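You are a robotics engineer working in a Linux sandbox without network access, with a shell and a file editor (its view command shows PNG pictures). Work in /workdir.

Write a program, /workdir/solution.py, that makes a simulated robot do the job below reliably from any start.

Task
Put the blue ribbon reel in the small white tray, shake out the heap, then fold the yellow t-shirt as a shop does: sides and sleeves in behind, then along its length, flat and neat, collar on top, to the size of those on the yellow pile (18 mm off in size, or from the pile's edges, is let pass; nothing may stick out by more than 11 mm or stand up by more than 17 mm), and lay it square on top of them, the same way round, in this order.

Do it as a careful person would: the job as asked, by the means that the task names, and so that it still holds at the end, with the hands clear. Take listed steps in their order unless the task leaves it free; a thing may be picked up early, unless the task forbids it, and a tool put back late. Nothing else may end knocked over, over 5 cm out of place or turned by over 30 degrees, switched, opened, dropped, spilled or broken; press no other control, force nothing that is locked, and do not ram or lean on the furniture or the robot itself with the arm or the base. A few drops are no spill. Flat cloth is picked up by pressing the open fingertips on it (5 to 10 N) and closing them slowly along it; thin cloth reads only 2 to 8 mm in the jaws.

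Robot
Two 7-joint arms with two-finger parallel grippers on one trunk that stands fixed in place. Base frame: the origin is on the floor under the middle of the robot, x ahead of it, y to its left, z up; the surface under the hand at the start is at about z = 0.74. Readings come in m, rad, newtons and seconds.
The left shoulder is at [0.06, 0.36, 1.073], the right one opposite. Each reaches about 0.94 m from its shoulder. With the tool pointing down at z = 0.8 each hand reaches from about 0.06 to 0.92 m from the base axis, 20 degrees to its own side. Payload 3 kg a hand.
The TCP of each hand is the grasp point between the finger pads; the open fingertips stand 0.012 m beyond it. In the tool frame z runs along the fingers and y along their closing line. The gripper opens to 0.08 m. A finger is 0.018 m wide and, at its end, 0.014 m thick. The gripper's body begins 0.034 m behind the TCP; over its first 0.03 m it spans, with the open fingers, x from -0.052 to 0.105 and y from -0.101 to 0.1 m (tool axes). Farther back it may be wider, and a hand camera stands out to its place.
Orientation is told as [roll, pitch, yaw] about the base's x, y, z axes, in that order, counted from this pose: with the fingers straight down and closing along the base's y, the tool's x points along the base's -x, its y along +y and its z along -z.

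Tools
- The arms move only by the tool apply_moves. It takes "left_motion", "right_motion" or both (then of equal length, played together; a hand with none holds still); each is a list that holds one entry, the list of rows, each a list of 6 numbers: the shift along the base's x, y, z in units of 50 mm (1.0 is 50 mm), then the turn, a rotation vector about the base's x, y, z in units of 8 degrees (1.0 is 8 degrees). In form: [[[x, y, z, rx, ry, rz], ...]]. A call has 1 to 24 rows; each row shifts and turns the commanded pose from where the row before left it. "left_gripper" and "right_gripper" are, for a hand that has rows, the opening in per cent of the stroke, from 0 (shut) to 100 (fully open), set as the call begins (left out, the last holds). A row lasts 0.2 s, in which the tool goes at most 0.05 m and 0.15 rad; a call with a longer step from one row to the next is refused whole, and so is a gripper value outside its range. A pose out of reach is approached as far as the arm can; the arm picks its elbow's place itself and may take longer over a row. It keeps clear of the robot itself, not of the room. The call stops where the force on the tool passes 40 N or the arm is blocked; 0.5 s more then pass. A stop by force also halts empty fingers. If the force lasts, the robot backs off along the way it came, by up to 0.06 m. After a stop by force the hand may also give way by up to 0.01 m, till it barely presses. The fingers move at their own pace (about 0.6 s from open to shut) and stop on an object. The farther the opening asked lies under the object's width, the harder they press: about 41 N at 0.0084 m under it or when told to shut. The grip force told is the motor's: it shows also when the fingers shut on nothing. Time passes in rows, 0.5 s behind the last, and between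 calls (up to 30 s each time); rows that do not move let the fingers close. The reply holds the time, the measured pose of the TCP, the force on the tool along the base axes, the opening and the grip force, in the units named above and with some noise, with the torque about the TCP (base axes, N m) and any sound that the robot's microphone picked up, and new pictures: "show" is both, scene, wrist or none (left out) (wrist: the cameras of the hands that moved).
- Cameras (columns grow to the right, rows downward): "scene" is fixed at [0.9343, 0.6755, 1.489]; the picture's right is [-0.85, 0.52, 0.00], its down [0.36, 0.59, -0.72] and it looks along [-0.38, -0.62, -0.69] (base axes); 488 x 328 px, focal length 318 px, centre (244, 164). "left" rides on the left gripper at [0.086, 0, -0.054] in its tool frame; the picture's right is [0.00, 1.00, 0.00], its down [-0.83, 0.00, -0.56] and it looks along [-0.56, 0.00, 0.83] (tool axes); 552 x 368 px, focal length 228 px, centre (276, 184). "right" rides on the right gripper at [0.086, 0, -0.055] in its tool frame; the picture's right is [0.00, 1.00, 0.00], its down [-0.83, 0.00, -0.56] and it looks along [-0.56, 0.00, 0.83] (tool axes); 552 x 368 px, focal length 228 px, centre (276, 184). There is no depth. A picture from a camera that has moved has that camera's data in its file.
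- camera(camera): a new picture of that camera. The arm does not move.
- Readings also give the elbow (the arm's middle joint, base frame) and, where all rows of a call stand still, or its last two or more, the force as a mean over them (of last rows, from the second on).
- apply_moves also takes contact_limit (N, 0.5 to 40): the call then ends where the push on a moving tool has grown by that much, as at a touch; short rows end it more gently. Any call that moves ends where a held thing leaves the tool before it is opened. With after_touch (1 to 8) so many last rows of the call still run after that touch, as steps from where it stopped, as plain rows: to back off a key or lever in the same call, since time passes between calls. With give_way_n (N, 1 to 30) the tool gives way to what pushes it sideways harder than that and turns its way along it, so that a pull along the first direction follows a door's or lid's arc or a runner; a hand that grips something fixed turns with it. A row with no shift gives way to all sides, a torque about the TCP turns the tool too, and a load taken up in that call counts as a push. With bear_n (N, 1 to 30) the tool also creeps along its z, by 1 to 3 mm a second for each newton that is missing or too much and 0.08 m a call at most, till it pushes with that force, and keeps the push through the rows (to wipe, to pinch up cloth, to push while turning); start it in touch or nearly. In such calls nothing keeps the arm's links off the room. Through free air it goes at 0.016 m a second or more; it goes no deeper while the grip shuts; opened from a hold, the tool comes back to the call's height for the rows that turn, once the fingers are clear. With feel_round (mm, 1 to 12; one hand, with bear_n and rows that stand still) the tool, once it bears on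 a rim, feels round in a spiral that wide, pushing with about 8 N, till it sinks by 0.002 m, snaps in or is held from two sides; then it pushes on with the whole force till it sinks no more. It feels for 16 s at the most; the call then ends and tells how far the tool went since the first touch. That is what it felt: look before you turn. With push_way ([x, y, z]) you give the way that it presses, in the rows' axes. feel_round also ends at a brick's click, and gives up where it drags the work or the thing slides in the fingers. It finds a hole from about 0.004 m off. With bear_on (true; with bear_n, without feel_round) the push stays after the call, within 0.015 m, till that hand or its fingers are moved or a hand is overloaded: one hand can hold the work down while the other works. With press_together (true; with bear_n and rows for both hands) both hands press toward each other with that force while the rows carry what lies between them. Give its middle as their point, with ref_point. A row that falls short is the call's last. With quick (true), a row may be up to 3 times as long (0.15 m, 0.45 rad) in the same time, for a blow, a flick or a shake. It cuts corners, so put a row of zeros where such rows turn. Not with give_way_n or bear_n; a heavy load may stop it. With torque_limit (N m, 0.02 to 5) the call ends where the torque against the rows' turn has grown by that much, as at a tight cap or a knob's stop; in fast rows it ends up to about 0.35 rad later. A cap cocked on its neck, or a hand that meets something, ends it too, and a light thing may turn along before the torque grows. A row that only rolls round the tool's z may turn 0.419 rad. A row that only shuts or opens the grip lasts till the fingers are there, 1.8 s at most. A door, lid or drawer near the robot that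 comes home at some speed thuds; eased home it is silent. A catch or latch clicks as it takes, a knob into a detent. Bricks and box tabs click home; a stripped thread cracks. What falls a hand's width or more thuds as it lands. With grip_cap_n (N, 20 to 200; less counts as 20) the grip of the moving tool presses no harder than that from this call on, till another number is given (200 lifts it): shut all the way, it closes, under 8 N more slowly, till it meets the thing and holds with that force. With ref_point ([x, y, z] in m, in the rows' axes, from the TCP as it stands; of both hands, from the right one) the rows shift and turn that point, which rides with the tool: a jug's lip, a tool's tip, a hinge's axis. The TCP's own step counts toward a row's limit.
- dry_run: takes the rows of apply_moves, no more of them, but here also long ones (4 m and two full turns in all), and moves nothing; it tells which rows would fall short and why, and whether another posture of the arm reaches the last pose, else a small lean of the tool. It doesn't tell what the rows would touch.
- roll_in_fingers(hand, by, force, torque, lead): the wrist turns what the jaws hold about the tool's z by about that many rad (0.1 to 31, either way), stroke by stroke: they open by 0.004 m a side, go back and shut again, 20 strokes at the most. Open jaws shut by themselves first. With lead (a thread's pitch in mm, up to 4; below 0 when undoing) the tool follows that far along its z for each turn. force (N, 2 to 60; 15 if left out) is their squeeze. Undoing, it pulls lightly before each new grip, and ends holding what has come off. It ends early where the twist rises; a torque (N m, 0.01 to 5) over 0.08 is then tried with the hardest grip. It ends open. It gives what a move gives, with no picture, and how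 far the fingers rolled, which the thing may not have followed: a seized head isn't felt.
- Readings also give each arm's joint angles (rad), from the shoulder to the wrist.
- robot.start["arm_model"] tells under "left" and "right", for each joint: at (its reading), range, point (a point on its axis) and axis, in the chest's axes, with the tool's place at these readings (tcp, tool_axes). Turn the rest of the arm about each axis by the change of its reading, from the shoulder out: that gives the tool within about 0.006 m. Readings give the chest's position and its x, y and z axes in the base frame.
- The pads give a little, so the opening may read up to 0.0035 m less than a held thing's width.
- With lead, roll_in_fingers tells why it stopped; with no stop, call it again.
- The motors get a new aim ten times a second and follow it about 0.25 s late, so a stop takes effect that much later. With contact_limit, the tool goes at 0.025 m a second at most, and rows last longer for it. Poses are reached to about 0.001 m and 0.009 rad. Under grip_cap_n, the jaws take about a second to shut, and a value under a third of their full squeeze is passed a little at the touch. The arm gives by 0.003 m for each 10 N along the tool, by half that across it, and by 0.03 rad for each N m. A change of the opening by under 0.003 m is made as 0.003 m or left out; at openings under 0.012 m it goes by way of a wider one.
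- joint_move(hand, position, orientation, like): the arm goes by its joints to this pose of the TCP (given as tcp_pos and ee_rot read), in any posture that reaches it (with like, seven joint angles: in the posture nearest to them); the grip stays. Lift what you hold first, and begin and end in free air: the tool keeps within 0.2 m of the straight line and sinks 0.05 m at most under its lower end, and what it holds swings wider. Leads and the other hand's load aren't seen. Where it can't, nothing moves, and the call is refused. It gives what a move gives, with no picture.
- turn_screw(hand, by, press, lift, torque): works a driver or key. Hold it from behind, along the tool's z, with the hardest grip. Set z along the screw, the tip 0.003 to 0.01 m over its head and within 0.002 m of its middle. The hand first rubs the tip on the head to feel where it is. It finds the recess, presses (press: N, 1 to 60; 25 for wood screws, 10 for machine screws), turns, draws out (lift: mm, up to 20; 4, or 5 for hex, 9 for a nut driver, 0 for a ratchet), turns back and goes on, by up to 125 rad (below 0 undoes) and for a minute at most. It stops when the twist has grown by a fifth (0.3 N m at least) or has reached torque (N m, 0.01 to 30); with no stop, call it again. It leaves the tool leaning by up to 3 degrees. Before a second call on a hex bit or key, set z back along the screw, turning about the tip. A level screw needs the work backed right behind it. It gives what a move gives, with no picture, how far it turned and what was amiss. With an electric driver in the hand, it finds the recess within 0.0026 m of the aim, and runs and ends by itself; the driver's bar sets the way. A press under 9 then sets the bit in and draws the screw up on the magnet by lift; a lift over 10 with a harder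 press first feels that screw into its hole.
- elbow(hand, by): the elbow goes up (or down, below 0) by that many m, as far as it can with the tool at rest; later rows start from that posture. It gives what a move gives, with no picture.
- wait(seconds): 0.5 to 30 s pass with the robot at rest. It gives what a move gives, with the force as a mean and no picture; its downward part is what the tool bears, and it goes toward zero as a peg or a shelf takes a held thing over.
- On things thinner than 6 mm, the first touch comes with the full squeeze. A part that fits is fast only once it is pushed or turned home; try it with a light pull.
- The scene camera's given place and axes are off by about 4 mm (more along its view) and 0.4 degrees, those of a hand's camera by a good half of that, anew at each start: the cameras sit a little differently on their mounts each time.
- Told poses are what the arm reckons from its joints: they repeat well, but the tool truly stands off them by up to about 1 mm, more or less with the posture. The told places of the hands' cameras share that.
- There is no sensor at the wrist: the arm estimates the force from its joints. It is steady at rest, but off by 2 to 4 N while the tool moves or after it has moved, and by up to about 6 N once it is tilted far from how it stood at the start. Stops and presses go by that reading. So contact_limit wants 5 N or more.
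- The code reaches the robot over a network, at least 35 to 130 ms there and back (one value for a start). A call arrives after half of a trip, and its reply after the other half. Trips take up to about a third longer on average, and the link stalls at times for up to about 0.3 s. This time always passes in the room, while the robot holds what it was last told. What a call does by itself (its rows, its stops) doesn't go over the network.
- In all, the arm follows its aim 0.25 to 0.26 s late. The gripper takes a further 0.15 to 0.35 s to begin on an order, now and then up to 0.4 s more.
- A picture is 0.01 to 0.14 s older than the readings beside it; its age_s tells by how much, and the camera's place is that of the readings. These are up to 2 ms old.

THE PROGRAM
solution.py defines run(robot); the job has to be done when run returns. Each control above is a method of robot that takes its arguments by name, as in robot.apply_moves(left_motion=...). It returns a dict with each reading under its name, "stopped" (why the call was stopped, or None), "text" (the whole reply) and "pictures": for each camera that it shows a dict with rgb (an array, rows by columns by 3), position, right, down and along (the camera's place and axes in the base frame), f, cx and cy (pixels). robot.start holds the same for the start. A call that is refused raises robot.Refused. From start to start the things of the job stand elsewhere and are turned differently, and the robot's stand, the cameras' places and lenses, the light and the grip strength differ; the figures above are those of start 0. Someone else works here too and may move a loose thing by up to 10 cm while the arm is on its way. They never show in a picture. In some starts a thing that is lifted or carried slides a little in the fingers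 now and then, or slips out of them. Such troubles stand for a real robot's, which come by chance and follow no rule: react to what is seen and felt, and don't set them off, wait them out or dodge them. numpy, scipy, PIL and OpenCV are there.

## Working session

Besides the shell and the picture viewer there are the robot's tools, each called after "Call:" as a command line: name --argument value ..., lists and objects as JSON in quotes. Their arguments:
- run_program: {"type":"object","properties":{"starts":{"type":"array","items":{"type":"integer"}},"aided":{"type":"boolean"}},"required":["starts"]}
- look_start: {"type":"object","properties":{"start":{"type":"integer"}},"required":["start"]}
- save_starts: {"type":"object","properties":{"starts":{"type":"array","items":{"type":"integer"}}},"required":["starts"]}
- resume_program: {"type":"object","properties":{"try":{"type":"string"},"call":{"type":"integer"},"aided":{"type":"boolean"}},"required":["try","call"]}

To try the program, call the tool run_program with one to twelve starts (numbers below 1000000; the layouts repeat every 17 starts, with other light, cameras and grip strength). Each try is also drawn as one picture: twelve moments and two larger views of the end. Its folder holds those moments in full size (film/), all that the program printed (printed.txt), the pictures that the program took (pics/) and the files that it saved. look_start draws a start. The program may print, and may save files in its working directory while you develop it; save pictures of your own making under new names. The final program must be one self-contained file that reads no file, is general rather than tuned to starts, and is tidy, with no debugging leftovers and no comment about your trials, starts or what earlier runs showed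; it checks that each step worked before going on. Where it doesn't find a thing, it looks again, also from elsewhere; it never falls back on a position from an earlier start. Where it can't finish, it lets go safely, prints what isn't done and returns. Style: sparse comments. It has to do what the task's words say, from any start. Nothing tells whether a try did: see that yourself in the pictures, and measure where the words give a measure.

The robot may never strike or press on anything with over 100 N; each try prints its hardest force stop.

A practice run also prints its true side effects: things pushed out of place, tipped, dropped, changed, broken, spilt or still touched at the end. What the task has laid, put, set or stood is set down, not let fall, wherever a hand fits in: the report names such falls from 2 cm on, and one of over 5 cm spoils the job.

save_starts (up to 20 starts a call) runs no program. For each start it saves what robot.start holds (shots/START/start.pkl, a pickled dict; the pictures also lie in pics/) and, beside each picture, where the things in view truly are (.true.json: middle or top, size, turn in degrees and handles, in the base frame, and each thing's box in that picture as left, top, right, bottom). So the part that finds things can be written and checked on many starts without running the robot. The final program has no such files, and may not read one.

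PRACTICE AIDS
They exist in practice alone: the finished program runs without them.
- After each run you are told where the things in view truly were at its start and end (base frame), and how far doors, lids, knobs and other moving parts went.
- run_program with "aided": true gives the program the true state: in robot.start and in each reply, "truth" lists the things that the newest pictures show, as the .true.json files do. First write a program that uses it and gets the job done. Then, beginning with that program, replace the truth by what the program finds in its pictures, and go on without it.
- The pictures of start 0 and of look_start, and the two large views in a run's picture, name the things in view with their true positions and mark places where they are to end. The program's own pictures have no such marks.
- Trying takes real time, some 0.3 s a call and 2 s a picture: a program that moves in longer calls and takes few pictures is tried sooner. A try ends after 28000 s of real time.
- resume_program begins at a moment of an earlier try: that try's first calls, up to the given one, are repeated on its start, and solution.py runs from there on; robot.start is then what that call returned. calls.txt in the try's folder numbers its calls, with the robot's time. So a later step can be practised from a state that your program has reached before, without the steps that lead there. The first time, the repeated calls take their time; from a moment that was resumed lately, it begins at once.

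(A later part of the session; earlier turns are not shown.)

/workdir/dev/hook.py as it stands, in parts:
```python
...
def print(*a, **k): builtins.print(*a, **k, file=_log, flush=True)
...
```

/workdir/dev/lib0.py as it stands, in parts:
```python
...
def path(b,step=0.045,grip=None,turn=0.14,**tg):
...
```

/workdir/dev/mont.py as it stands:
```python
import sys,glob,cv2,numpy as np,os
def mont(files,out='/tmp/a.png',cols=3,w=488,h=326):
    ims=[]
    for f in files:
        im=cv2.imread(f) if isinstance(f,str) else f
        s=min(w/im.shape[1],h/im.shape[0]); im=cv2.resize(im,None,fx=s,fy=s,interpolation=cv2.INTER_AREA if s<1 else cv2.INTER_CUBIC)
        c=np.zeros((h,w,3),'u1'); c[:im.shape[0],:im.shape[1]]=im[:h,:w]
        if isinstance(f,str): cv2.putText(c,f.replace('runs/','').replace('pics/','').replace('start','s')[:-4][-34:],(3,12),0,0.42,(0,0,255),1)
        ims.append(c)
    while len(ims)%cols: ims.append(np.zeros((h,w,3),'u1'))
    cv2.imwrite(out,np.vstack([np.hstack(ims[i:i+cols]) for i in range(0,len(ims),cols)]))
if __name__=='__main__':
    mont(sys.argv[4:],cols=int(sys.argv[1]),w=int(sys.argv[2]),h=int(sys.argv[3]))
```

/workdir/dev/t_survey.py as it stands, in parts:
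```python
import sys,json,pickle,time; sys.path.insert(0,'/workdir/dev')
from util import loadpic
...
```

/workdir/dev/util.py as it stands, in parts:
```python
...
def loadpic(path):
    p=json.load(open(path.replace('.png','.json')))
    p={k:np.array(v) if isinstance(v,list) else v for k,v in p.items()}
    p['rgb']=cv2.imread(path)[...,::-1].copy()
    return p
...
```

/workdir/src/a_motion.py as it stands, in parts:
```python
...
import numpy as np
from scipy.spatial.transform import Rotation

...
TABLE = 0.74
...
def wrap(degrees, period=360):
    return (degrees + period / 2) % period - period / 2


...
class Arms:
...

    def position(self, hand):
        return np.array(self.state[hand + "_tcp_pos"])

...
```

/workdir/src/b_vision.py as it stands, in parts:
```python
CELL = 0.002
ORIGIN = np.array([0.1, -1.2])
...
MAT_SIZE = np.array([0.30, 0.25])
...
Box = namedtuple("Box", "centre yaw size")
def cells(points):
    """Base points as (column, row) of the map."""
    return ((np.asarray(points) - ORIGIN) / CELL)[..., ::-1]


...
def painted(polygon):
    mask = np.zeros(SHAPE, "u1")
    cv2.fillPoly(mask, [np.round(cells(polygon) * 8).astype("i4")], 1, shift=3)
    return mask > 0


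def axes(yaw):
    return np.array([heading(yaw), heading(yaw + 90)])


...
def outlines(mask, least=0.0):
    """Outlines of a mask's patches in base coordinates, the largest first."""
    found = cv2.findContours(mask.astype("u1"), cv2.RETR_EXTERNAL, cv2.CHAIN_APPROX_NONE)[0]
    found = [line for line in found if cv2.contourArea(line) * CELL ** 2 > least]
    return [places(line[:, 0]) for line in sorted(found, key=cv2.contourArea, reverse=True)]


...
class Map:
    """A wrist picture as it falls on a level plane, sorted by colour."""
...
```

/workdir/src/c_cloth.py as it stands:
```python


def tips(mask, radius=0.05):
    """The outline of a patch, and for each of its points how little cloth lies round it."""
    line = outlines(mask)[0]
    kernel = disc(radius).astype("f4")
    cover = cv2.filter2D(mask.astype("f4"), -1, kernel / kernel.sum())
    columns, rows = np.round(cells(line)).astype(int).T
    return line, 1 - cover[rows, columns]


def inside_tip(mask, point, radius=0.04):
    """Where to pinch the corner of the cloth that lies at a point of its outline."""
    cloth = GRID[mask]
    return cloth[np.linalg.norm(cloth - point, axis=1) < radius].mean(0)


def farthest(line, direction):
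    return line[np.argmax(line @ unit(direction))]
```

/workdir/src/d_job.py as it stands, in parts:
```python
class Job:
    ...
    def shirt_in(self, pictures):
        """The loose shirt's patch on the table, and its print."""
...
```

View /tmp/a.png

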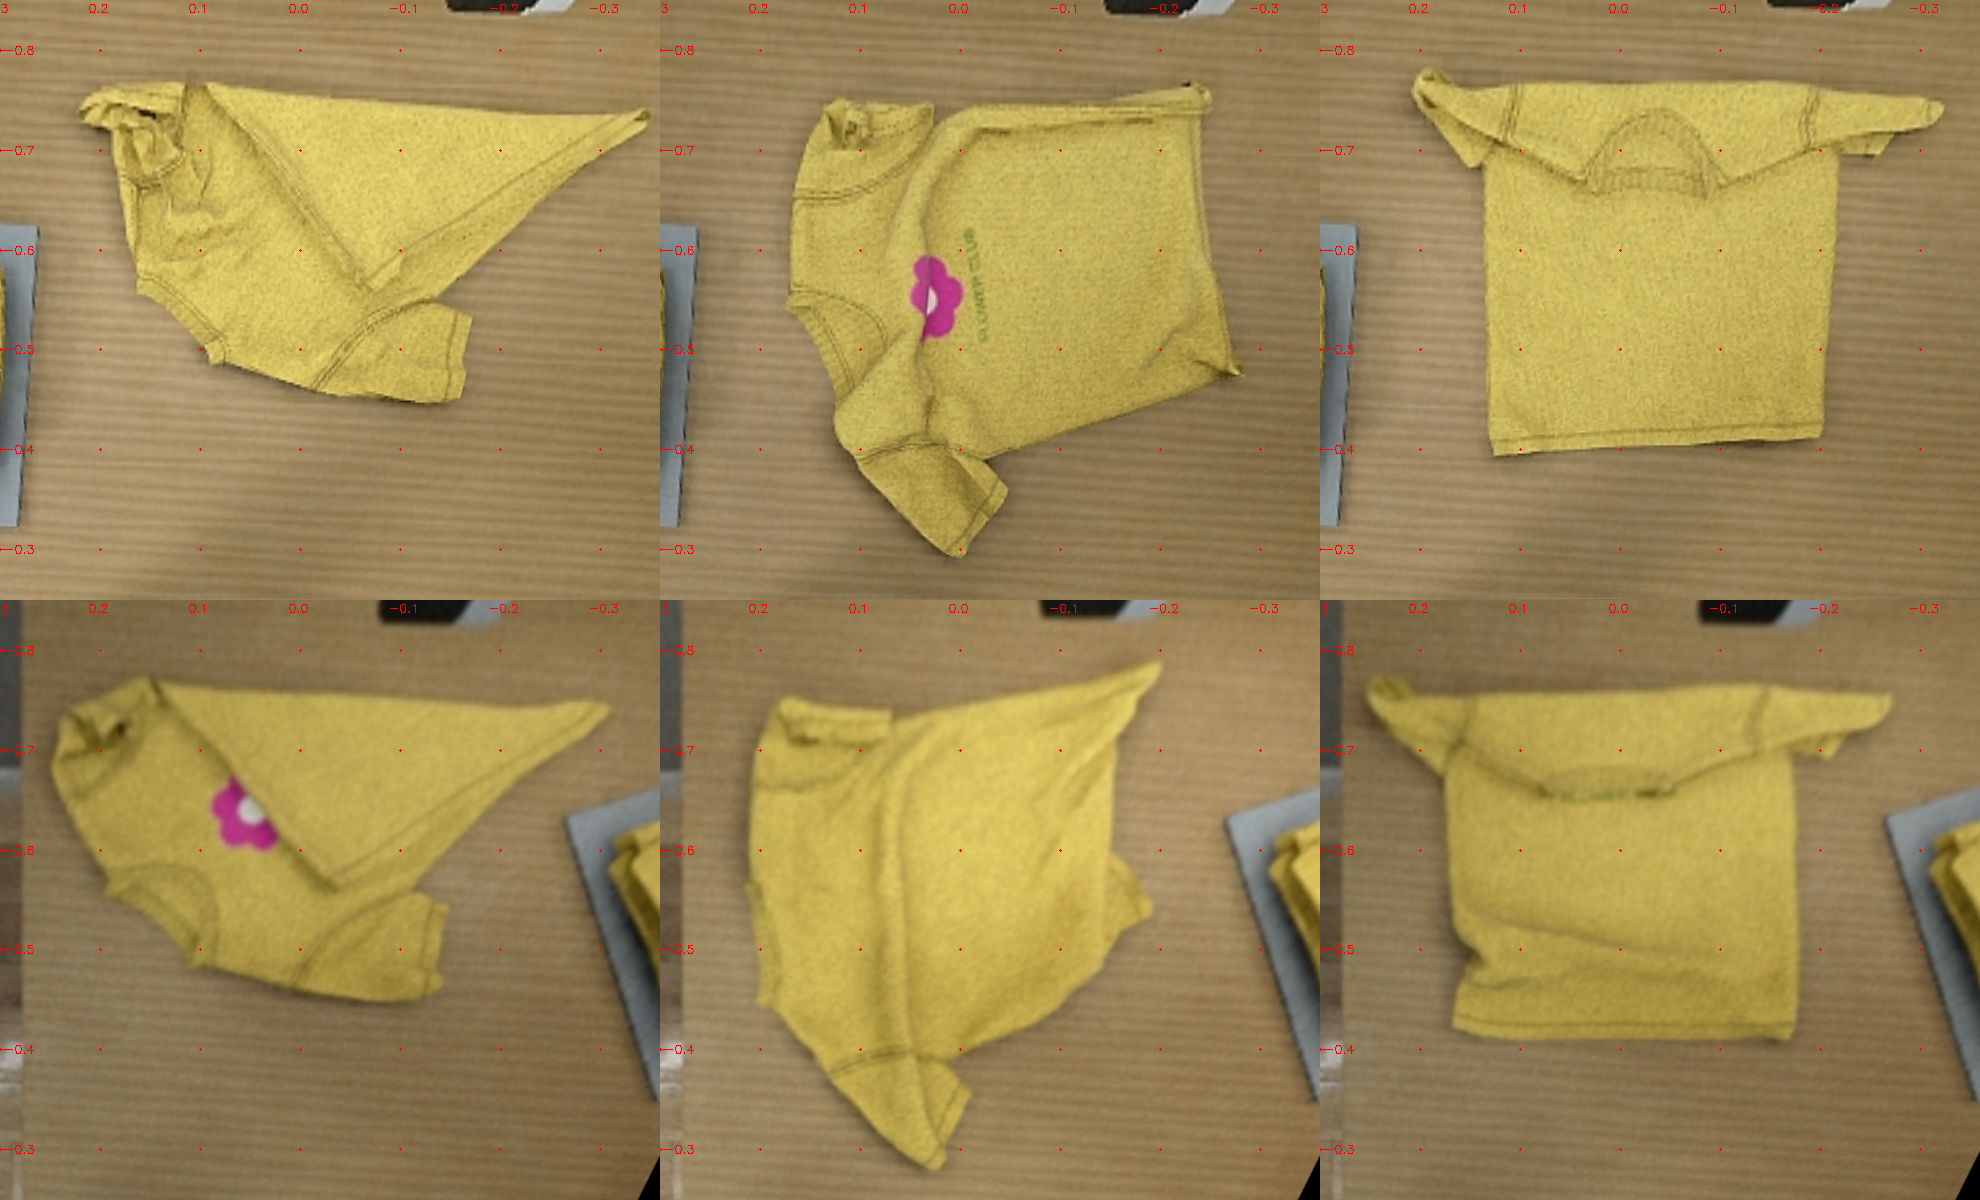

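```bash
cd /workdir; cat >> src/c_cloth.py <<'E'


# Half the outline of the flat shirt: from its middle towards the collar, and sideways.
LENGTH = 0.475
HALF_SHIRT = np.array([[0.225, 0.0], [0.2375, 0.055], [0.196, 0.155], [0.108, 0.263], [0.035, 0.21],
                       [0.05, 0.173], [-0.2375, 0.168], [-0.2375, 0.0]])
SHIRT = np.vstack([HALF_SHIRT, HALF_SHIRT[-2:0:-1] * [1, -1]])
CUFF, HEM = HALF_SHIRT[3], HALF_SHIRT[6]

Lie = namedtuple("Lie", "centre yaw match overlap")


def along(polygon, step):
    """Evenly spaced points round a polygon and its outward normals there."""
    closed = np.vstack([polygon, polygon[:1]])
    run = np.r_[0, np.cumsum(np.linalg.norm(np.diff(closed, axis=0), axis=1))]
    points = np.column_stack([np.interp(np.arange(0, run[-1], step), run, closed[:, k]) for k in (0, 1)])
    reach = max(1, int(round(0.008 / step)))
    tangents = np.roll(points, -reach, 0) - np.roll(points, reach, 0)
    normals = tangents[:, ::-1] * [1, -1] / np.maximum(np.linalg.norm(tangents, axis=1), 1e-9)[:, None]
    return points, normals * np.sign(np.sum(normals * (points - points.mean(0))))


def placed(lie, points):
    return lie.centre + np.asarray(points) @ axes(lie.yaw)


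def settle(shape, line, centre, yaw):
    """Draw a shape's outline onto the matching stretches of a seen outline."""
    own, own_normals = along(shape, 0.006)
    seen, normals = along(line, 0.003)
    tree = cKDTree(np.hstack([seen, 0.025 * normals]))
    for limit in (0.03, 0.03, 0.02, 0.02, 0.015, 0.015, 0.012, 0.012):
        points, outward = centre + own @ axes(yaw), own_normals @ axes(yaw)
        distance, index = tree.query(np.hstack([points, 0.025 * outward]))
        weight = np.clip(1 - (distance / limit) ** 2, 0, 1)
        arm = points - centre
        slopes = np.column_stack([outward, arm[:, 0] * outward[:, 1] - arm[:, 1] * outward[:, 0]])
        errors = np.sum((seen[index] - points) * outward, axis=1)
        normal = (slopes.T * weight) @ slopes + np.diag([0.5, 0.5, 0.01])
        change = np.linalg.solve(normal, (slopes.T * weight) @ errors)
        centre, yaw = centre + change[:2], yaw + np.degrees(change[2])
    return centre, wrap(yaw), np.mean(distance < 0.018)


def fit_shirt(mask, shape=SHIRT):
    """The way a flat shirt would lie to match most of the patch's outline."""
    line, coarse, size = outlines(mask)[0], 3 * CELL, 60
    small = np.pad(cv2.resize(mask[:558].astype("f4"), None, fx=1 / 3, fy=1 / 3, interpolation=cv2.INTER_AREA), size)
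    trials = []
    for yaw in range(0, 360, 6):
        flat = np.zeros((2 * size + 1,) * 2, "u1")
        cv2.fillPoly(flat, [np.round(shape @ axes(yaw) / coarse + size)[:, ::-1].astype("i4")], 1)
        flat = flat.astype("f4")
        score = cv2.matchTemplate(small, 1.06 * flat - cv2.GaussianBlur(flat, (0, 0), 3), cv2.TM_CCORR)
        trials.append((score.max(), yaw, ORIGIN + CELL + coarse * np.array(np.unravel_index(score.argmax(), score.shape))))
    lies = []
    for _, yaw, centre in sorted(trials, key=lambda trial: -trial[0])[:10]:
        centre, yaw, match = settle(shape, line, centre, yaw)
        flat = painted(centre + shape @ axes(yaw))
        lies.append(Lie(centre, yaw, match, (flat & mask).sum() / (flat | mask).sum()))
    return max(lies, key=lambda lie: lie.match + lie.overlap)
E
sed -i 's/^from scipy.spatial.transform import Rotation/from scipy.spatial import cKDTree\nfrom scipy.spatial.transform import Rotation/' src/a_motion.py
cat > dev/off.py <<'E'
import sys,json,pickle,time,glob,os,re; sys.path.insert(0,'/workdir/dev')
from util import loadpic
from mont import mont
exec(''.join(open(f).read() for f in sorted(glob.glob('/workdir/src/*.py'))))
def pairs(run):
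    fs=sorted(glob.glob(f'/workdir/runs/{run}/pics/*.png')); out=[]
    for a,b in zip(fs,fs[1:]):
        if a.endswith('left.png') and b.endswith('right.png') and '/000_' not in a:
            A,B=loadpic(a),loadpic(b)
            if A['position'][2]>1.2 and B['position'][2]>1.2: out.append((os.path.basename(a)[:3],[A,B]))
    return out
def fake(pictures):
    job=Job.__new__(Job); f=[x for x in map(find_pile,pictures) if x]
    job.mat,job.pile=min(f,key=lambda found: np.abs(found[0].size - MAT_SIZE).sum()) if f else (None,Box(np.array([0.5,0.9]),0,np.array([.2,.2])))
    return job
def draw(tag,pictures,marks=(),lines=(),z=TABLE+0.004,crop=(30,440,400,800)):
    maps=[Map(p,z) for p in pictures]; w=sum(m.seen[...,None]*1.0 for m in maps)
    im=np.ascontiguousarray((sum(m.rgb*m.seen[...,None] for m in maps)/np.maximum(w,1)).astype('u1'))
    for l,c in zip(lines,[(0,0,255),(255,0,0),(0,150,0),(0,0,0)]): cv2.polylines(im,[np.round(cells(l)).astype('i4')],True,c,1)
    for p in marks: cv2.circle(im,tuple(np.round(cells(p[:2])).astype(int).tolist()),4,(255,0,0),-1)
    im=im[crop[0]:crop[1],crop[2]:crop[3]][::-1,::-1].copy(); cv2.putText(im,tag,(4,14),0,0.45,(255,255,255),1)
    return im[...,::-1].copy()
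E
cat > /tmp/t.py <<'E'
exec(open('/workdir/dev/off.py').read())
ims=[]
for run in ('015_start9','015_start3'):
    for n,P in pairs(run)[-4:]:
        mask,pink=fake(P).shirt_in(P); t=time.process_time(); lie=fit_shirt(mask); print(run,n,lie,pink.sum(),time.process_time()-t)
        ims.append(draw('%s %s m%.2f o%.2f'%(run,n,lie.match,lie.overlap),P,lines=[outlines(mask)[0],placed(lie,SHIRT)]))
mont(ims,cols=4,w=400,h=410)
E
python3 /tmp/t.py
```

```text
015_start9 063 Lie(centre=array([ 0.6623328 , -0.08237465]), yaw=np.float64(132.63720640186193), match=np.float64(0.265993265993266), overlap=np.float64(0.3007591628933793)) 0 0.12601614799999994
015_start9 084 Lie(centre=array([ 0.71009409, -0.05526815]), yaw=np.float64(131.51277015216817), match=np.float64(0.4781144781144781), overlap=np.float64(0.5809118349326485)) 0 0.12407815700000002
015_start9 104 Lie(centre=array([ 0.57292175, -0.06098219]), yaw=np.float64(95.46951770766788), match=np.float64(0.5050505050505051), overlap=np.float64(0.8056502344732929)) 595 0.12294478699999978
015_start9 124 Lie(centre=array([ 0.64631426, -0.04419983]), yaw=np.float64(-1.1091732117347988), match=np.float64(0.6599326599326599), overlap=np.float64(0.7387580299785867)) 0 0.11449669400000007
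015_start3 057 Lie(centre=array([0.49228355, 0.09163515]), yaw=np.float64(-107.02375511939545), match=np.float64(0.27946127946127947), overlap=np.float64(0.3618563342690166)) 0 0.12553316800000003
015_start3 078 Lie(centre=array([ 0.71105645, -0.00505429]), yaw=np.float64(137.97689967199722), match=np.float64(0.4983164983164983), overlap=np.float64(0.5975860588115635)) 411 0.11862703399999974
015_start3 098 Lie(centre=array([ 0.57539802, -0.01544813]), yaw=np.float64(101.38786301182392), match=np.float64(0.5656565656565656), overlap=np.float64(0.7316204179513532)) 0 0.12281165699999974
015_start3 118 Lie(centre=array([0.65761136, 0.00191034]), yaw=np.float64(0.6514824177355649), match=np.float64(0.6430976430976431), overlap=np.float64(0.7126980860259312)) 0 0.12113874700000071
```

View /tmp/a.png

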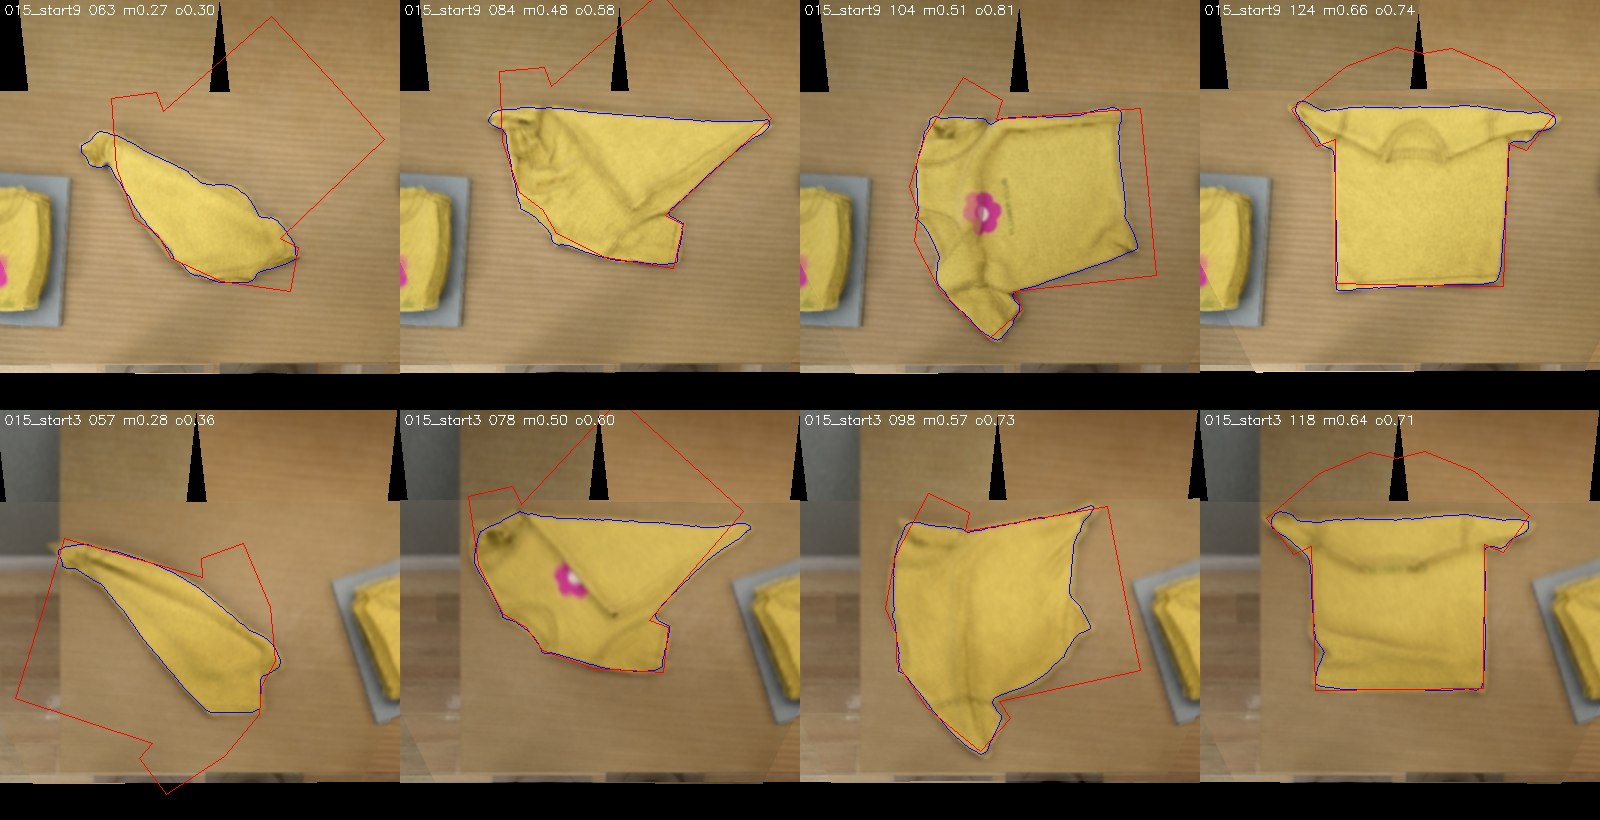

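```bash
cd /workdir; ls; ls dev src; wc -l src/*; cat src/a_motion.py
```

```text
dev
pics
runs
shots
solution.py
src
start0
dev:
build.sh
e12.py
e14.py
hook.py
kin.py
lib0.py
mont.py
off.py
t_survey.py
top.py
util.py

src:
a_motion.py
b_vision.py
c_cloth.py
d_job.py
  176 src/a_motion.py
  165 src/b_vision.py
   81 src/c_cloth.py
  261 src/d_job.py
  683 total
"""Put the reel in the tray, shake out the yellow t-shirt, fold it and lay it on the pile."""
from collections import namedtuple

import cv2
import numpy as np
from scipy.spatial import cKDTree
from scipy.spatial.transform import Rotation

HANDS = ("left", "right")
SIDE = {"left": 1, "right": -1}
TABLE = 0.74
TIP = 0.012
UP = np.array([0.0, 0.0, 1.0])
STILL = np.zeros(6)


class Trouble(Exception):
    """A step did not work out."""


def other(hand):
    return "left" if hand == "right" else "right"


def hand_on(side):
    return "left" if side > 0 else "right"


def heading(degrees):
    return np.array([np.cos(np.radians(degrees)), np.sin(np.radians(degrees))])


def bearing(vector):
    return float(np.degrees(np.arctan2(vector[1], vector[0])))


def unit(vector):
    return np.asarray(vector, float) / max(np.linalg.norm(vector), 1e-9)


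def wrap(degrees, period=360):
    return (degrees + period / 2) % period - period / 2


def at(point, z):
    return np.array([point[0], point[1], z])


def turned(yaw=0.0, lean=0.0, towards=None):
    """Tool turned by yaw, its fingers leaning towards a bearing (by default that of the yaw)."""
    way = heading(yaw if towards is None else towards)
    tilt = Rotation.from_rotvec(np.radians(lean) * np.array([way[1], -way[0], 0]))
    return tilt * Rotation.from_euler("z", yaw, degrees=True)


def from_shoulder(hand, point):
    return np.asarray(point) - np.array([0.06, 0.36 * SIDE[hand], 1.073])[:len(point)]


def strain(hand, point, rotation):
    """How far the arm is stretched in a pose; 1 is its comfortable limit."""
    axis = rotation.apply(-UP)
    wrist = from_shoulder(hand, point) - 0.21 * axis
    axial = wrist @ axis
    return np.hypot(axial, np.linalg.norm(wrist - axial * axis) - 0.088) / 0.70


def reaching(hand, point, yaw, most=60):
    """Pose at a point, leaning outwards no more than the reach calls for."""
    out = bearing(from_shoulder(hand, point))
    for lean in range(0, most + 1, 2):
        rotation = turned(yaw, lean, out)
        if strain(hand, point, rotation) < 0.98:
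            break
    return np.asarray(point, float), rotation


def level(hand, point, yaw):
    """Pose at a point with both fingertips at one height, leaning only as the reach calls for."""
    leans = sorted(range(-34, 19, 2), key=abs)
    costs = [max(strain(hand, point, turned(yaw, lean)), 0.98) + 2e-4 * abs(lean) for lean in leans]
    return np.asarray(point, float), turned(yaw, leans[int(np.argmin(costs))])


class Arms:
    """Moves, grips and pictures, told in base coordinates."""

    def __init__(self, robot):
        self.robot = robot
        self.state = robot.wait(seconds=0.5)

    def position(self, hand):
        return np.array(self.state[hand + "_tcp_pos"])

    def rotation(self, hand):
        return Rotation.from_euler("xyz", self.state[hand + "_ee_rot"])

    def gap(self, hand):
        return self.state[hand + "_finger_gap"]

    def picture(self, camera):
        return self.robot.camera(camera=camera)["pictures"][camera]

    def play(self, rows, grip=None, **options):
        """Run rows (m, rad) for one or both hands; returns why they were stopped, if they were."""
        for first in range(0, max(map(len, rows.values())), 24):
            call = dict(options)
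            for hand, steps in rows.items():
                steps = np.array(steps[first:first + 24]) / ([0.05] * 3 + [np.radians(8)] * 3)
                call[hand + "_motion"] = [steps.tolist()]
                if grip is not None:
                    call[hand + "_gripper"] = float(grip)
            try:
                self.state = self.robot.apply_moves(**call)
            except self.robot.Refused as refusal:
                raise Trouble(f"a move was refused: {refusal}")
            if self.state["stopped"]:
                return self.state["stopped"]
        return None

    def rows_through(self, ways, step):
        now = {hand: (self.position(hand), self.rotation(hand)) for hand in ways}
        rows = {hand: [] for hand in ways}
        for index in range(max(map(len, ways.values()))):
            legs = {}
            for hand, way in ways.items():
                point, rotation = way[min(index, len(way) - 1)]
                rotation = now[hand][1] if rotation is None else rotation
                legs[hand] = np.r_[point - now[hand][0], (rotation * now[hand][1].inv()).as_rotvec()]
                now[hand] = np.asarray(point, float), rotation
            count = max(max(np.linalg.norm(leg[:3]) / step, np.linalg.norm(leg[3:]) / 0.14)
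                        for leg in legs.values())
            count = max(1, int(np.ceil(count)))
            for hand, leg in legs.items():
                rows[hand] += [leg / count] * count
        return rows, now

    def move(self, ways, grip=None, step=0.047):
        """Go through poses, {hand: [(point, rotation or None), ...]}, and check the arrival."""
        rows, goals = self.rows_through(ways, step)
        stopped = self.play(rows, grip)
        if stopped:
            raise Trouble(f"a move was stopped: {stopped}")
        for hand, (point, rotation) in goals.items():
            off = np.linalg.norm(point - self.position(hand))
            if off > 0.015 or (rotation * self.rotation(hand).inv()).magnitude() > 0.2:
                raise Trouble(f"the {hand} hand did not arrive")

    def grip(self, hands, opening, **options):
        return self.play({hand: [STILL] for hand in hands}, opening, **options)

    def rise(self, hands, z, grip=None):
        low = [hand for hand in hands if self.position(hand)[2] < z - 0.01]
        if low:
            self.move({hand: [(at(self.position(hand), z), None)] for hand in low}, grip)

    def pinch(self, poses, opening, clear=0.012):
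        """Press the open fingertips on the cloth and close them along it."""
        def above(point, rotation, height):
            axis = rotation.apply(UP)
            return at(point, TABLE + TIP) + axis * height / axis[2], rotation

        self.move({hand: [above(*pose, 0.11), above(*pose, clear)]
                   for hand, pose in poses.items()}, opening)
        self.play({hand: [STILL] * int(1 + clear / 0.003) for hand in poses}, bear_n=7)
        self.grip(poses, 0, bear_n=7)
        if not self.holding(poses):
            raise Trouble("a pinch came up empty")

    def holding(self, hands):
        return all(0.0008 < self.gap(hand) < 0.04 for hand in hands)

    def shake(self, hands, times=2):
        swing = np.array([0.05, 0, 0.075, 0, 0, 0])
        rows = [-swing, STILL, swing, STILL] * times + [STILL] * 2
        self.play({hand: rows for hand in hands}, quick=True)
```

```bash
cd /workdir; cat src/b_vision.py src/c_cloth.py
```

```text
CELL = 0.002
ORIGIN = np.array([0.1, -1.2])
SHAPE = (560, 1020)
GRID = ORIGIN + CELL * np.stack(np.indices(SHAPE), -1)
MAT_SIZE = np.array([0.30, 0.25])
PILE_TOP = TABLE + 0.049
REEL_HEIGHT = 0.022

Box = namedtuple("Box", "centre yaw size")


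def cells(points):
    """Base points as (column, row) of the map."""
    return ((np.asarray(points) - ORIGIN) / CELL)[..., ::-1]


def places(columns_rows):
    return ORIGIN + CELL * np.asarray(columns_rows, float)[..., ::-1]


def disc(radius):
    size = 2 * int(round(radius / CELL)) + 1
    return cv2.getStructuringElement(cv2.MORPH_ELLIPSE, (size, size))


def grown(mask, by):
    change = cv2.dilate if by > 0 else cv2.erode
    return change(mask.astype("u1"), disc(abs(by))) > 0


def painted(polygon):
    mask = np.zeros(SHAPE, "u1")
    cv2.fillPoly(mask, [np.round(cells(polygon) * 8).astype("i4")], 1, shift=3)
    return mask > 0


def axes(yaw):
    return np.array([heading(yaw), heading(yaw + 90)])


def corners(box, margin=0.0):
    signs = np.array([[1, 1], [-1, 1], [-1, -1], [1, -1]])
    return box.centre + (signs * (np.asarray(box.size) / 2 + margin)) @ axes(box.yaw)


def outlines(mask, least=0.0):
    """Outlines of a mask's patches in base coordinates, the largest first."""
    found = cv2.findContours(mask.astype("u1"), cv2.RETR_EXTERNAL, cv2.CHAIN_APPROX_NONE)[0]
    found = [line for line in found if cv2.contourArea(line) * CELL ** 2 > least]
    return [places(line[:, 0]) for line in sorted(found, key=cv2.contourArea, reverse=True)]


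def enclosing(points, near_yaw=0.0):
    """The least rectangle round the points, its yaw within 45 degrees of the one given."""
    yaw = cv2.minAreaRect(np.asarray(points, "f4"))[2]
    yaw = near_yaw + wrap(yaw - near_yaw, 90)
    local = points @ axes(yaw).T
    low, high = local.min(0), local.max(0)
    return Box((low + high) / 2 @ axes(yaw), yaw, high - low)


class Map:
    """A wrist picture as it falls on a level plane, sorted by colour."""

    def __init__(self, picture, z, held=False):
        offset = np.dstack([GRID, np.full(SHAPE, z)]) - picture["position"]
        depth = np.maximum(offset @ picture["along"], 1e-6)
        right, down = offset @ picture["right"] / depth, offset @ picture["down"] / depth
        column = picture["cx"] + picture["f"] * right - 0.5
        row = picture["cy"] + picture["f"] * down - 0.5
        height, width = picture["rgb"].shape[:2]
        fingers = down > 0.07 if held else (down > 0.24) & (np.abs(right) > 0.27)
        self.seen = (column > 1) & (column < width - 2) & (row > 1) & (row < height - 2) & ~fingers
        smooth = cv2.GaussianBlur(picture["rgb"].astype("f4"), (0, 0), 0.7)
        self.rgb = cv2.remap(smooth, column.astype("f4"), row.astype("f4"), cv2.INTER_LINEAR)
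        self.log = np.log(self.rgb + 4)
        self.warm = self.log[..., 1] - self.log[..., 2]
        self.green = self.log[..., 1] - self.log[..., 0]
        self.yellowness = np.minimum(self.warm + 2 * self.green, self.warm - 0.2)
        self.yellow = self.seen & (self.yellowness > 0.21)
        self.pink = self.seen & (self.warm < 0) & (self.green < -0.45)
        self.grey = self.seen & (np.abs(self.warm) < 0.25) & (np.abs(self.green) < 0.17)
        self.light = self.rgb.min(2)


def agreed(maps, test):
    """Where every map that sees a place passes the test."""
    passed = [test(view) | ~view.seen for view in maps]
    return np.all(passed, 0) & np.any([view.seen for view in maps], 0)


def find_pile(picture):
    """The mat, the top shirt on it (yaw towards its collar) and how sure that is; or None."""
    low, high = Map(picture, TABLE + 0.008), Map(picture, PILE_TOP - 0.004)
    best = None
    for line in outlines(low.yellow | low.pink, 0.025):
        patch = painted(cv2.convexHull(line.astype("f4"))[:, 0])
        ring = grown(patch, 0.012) & ~grown(patch, 0.004)
        share = low.grey[ring].mean()
        if share > 0.35 and (best is None or share > best[0]):
            best = share, patch
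    if best is None:
        return None
    patch = best[1]
    whole = grown(patch, 0.005) | (low.grey & grown(patch, 0.06))
    line = outlines(grown(grown(whole, -0.005), 0.005))[0]
    mat = enclosing(line)
    if mat.size[1] > mat.size[0]:
        mat = enclosing(line, mat.yaw + 90)
    tops = outlines((high.yellow | high.pink) & painted(corners(mat, 0.01)), 0.02)
    if not tops:
        return None
    top = enclosing(tops[0], mat.yaw)
    flower = high.pink & painted(corners(top))
    if flower.any() and (GRID[flower].mean(0) - top.centre) @ heading(top.yaw) > 0:
        top = top._replace(yaw=wrap(top.yaw + 180))
    return mat._replace(yaw=wrap(mat.yaw, 180)), top


def find_edge(maps, axis, span, stretch):
    """The first clear line across an axis on the way through span, seen along stretch."""
    index = np.arange(*np.round((np.array(span) - ORIGIN[axis]) / CELL).astype(int),
                      1 if span[1] > span[0] else -1)
    first, last = np.round((np.array(stretch) - ORIGIN[1 - axis]) / CELL).astype(int)
    hits = looks = 0
    for view in maps:
        log, seen = np.moveaxis(view.log, axis, 0), np.moveaxis(view.seen, axis, 0)
        log = cv2.blur(np.ascontiguousarray(log), (9, 3))
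        change = (log[index + 4] - log[index - 4])[:, first:last]
        valid = (seen[index + 5] & seen[index - 5])[:, first:last]
        size = np.abs(change[..., 1] - change[..., 2]) + 0.5 * np.abs(change[..., 1])
        hits = hits + (np.minimum(size / 0.12, 1) * valid).sum(1)
        looks = looks + valid.sum(1)
    score = hits / np.maximum(looks, 60)
    if score.max() < 0.5:
        return None
    start = int(np.argmax(score > 0.85 * score.max()))
    return ORIGIN[axis] + CELL * index[start + int(np.argmax(score[start:start + 8]))]


def find_reel(picture, z, region):
    """Middle of the white flange with its dark bore, and how clearly it shows."""
    view = Map(picture, z)
    light = cv2.blur(view.light, (3, 3))
    flange = np.full(SHAPE, 255, "f4")
    for angle in range(0, 360, 30):
        shift = np.round(0.016 * heading(angle) / CELL).astype(int)
        flange = np.minimum(flange, np.roll(light * view.seen, shift, (0, 1)))
    score = np.where(region & view.seen, (flange - light) / np.percentile(light[view.seen], 99.9), 0)
    best = np.unravel_index(np.argmax(score), SHAPE)
    return GRID[best], score[best]


def find_tray(picture, region, held=False):
    view = Map(picture, TABLE + 0.016, held)
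    white = view.grey & region
    found = []
    for line in outlines(grown(grown(white, 0.006), -0.006), 0.007):
        box = enclosing(line)
        inside = painted(corners(box, -0.01))
        if np.abs(box.size - 0.12).max() < 0.025 and view.seen[painted(corners(box))].mean() > 0.9:
            found.append((np.median(view.light[inside]), box))
    return max(found, key=lambda item: item[0])[1] if found else None


def tips(mask, radius=0.05):
    """The outline of a patch, and for each of its points how little cloth lies round it."""
    line = outlines(mask)[0]
    kernel = disc(radius).astype("f4")
    cover = cv2.filter2D(mask.astype("f4"), -1, kernel / kernel.sum())
    columns, rows = np.round(cells(line)).astype(int).T
    return line, 1 - cover[rows, columns]


def inside_tip(mask, point, radius=0.04):
    """Where to pinch the corner of the cloth that lies at a point of its outline."""
    cloth = GRID[mask]
    return cloth[np.linalg.norm(cloth - point, axis=1) < radius].mean(0)


def farthest(line, direction):
    return line[np.argmax(line @ unit(direction))]


# Half the outline of the flat shirt: from its middle towards the collar, and sideways.
LENGTH = 0.475
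HALF_SHIRT = np.array([[0.225, 0.0], [0.2375, 0.055], [0.196, 0.155], [0.108, 0.263], [0.035, 0.21],
                       [0.05, 0.173], [-0.2375, 0.168], [-0.2375, 0.0]])
SHIRT = np.vstack([HALF_SHIRT, HALF_SHIRT[-2:0:-1] * [1, -1]])
CUFF, HEM = HALF_SHIRT[3], HALF_SHIRT[6]

Lie = namedtuple("Lie", "centre yaw match overlap")


def along(polygon, step):
    """Evenly spaced points round a polygon and its outward normals there."""
    closed = np.vstack([polygon, polygon[:1]])
    run = np.r_[0, np.cumsum(np.linalg.norm(np.diff(closed, axis=0), axis=1))]
    points = np.column_stack([np.interp(np.arange(0, run[-1], step), run, closed[:, k]) for k in (0, 1)])
    reach = max(1, int(round(0.008 / step)))
    tangents = np.roll(points, -reach, 0) - np.roll(points, reach, 0)
    normals = tangents[:, ::-1] * [1, -1] / np.maximum(np.linalg.norm(tangents, axis=1), 1e-9)[:, None]
    return points, normals * np.sign(np.sum(normals * (points - points.mean(0))))


def placed(lie, points):
    return lie.centre + np.asarray(points) @ axes(lie.yaw)


def settle(shape, line, centre, yaw):
    """Draw a shape's outline onto the matching stretches of a seen outline."""
    own, own_normals = along(shape, 0.006)
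    seen, normals = along(line, 0.003)
    tree = cKDTree(np.hstack([seen, 0.025 * normals]))
    for limit in (0.03, 0.03, 0.02, 0.02, 0.015, 0.015, 0.012, 0.012):
        points, outward = centre + own @ axes(yaw), own_normals @ axes(yaw)
        distance, index = tree.query(np.hstack([points, 0.025 * outward]))
        weight = np.clip(1 - (distance / limit) ** 2, 0, 1)
        arm = points - centre
        slopes = np.column_stack([outward, arm[:, 0] * outward[:, 1] - arm[:, 1] * outward[:, 0]])
        errors = np.sum((seen[index] - points) * outward, axis=1)
        normal = (slopes.T * weight) @ slopes + np.diag([0.5, 0.5, 0.01])
        change = np.linalg.solve(normal, (slopes.T * weight) @ errors)
        centre, yaw = centre + change[:2], yaw + np.degrees(change[2])
    return centre, wrap(yaw), np.mean(distance < 0.018)


def fit_shirt(mask, shape=SHIRT):
    """The way a flat shirt would lie to match most of the patch's outline."""
    line, coarse, size = outlines(mask)[0], 3 * CELL, 60
    small = np.pad(cv2.resize(mask[:558].astype("f4"), None, fx=1 / 3, fy=1 / 3, interpolation=cv2.INTER_AREA), size)
    trials = []
    for yaw in range(0, 360, 6):
        flat = np.zeros((2 * size + 1,) * 2, "u1")
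        cv2.fillPoly(flat, [np.round(shape @ axes(yaw) / coarse + size)[:, ::-1].astype("i4")], 1)
        flat = flat.astype("f4")
        score = cv2.matchTemplate(small, 1.06 * flat - cv2.GaussianBlur(flat, (0, 0), 3), cv2.TM_CCORR)
        trials.append((score.max(), yaw, ORIGIN + CELL + coarse * np.array(np.unravel_index(score.argmax(), score.shape))))
    lies = []
    for _, yaw, centre in sorted(trials, key=lambda trial: -trial[0])[:10]:
        centre, yaw, match = settle(shape, line, centre, yaw)
        flat = painted(centre + shape @ axes(yaw))
        lies.append(Lie(centre, yaw, match, (flat & mask).sum() / (flat | mask).sum()))
    return max(lies, key=lambda lie: lie.match + lie.overlap)
```

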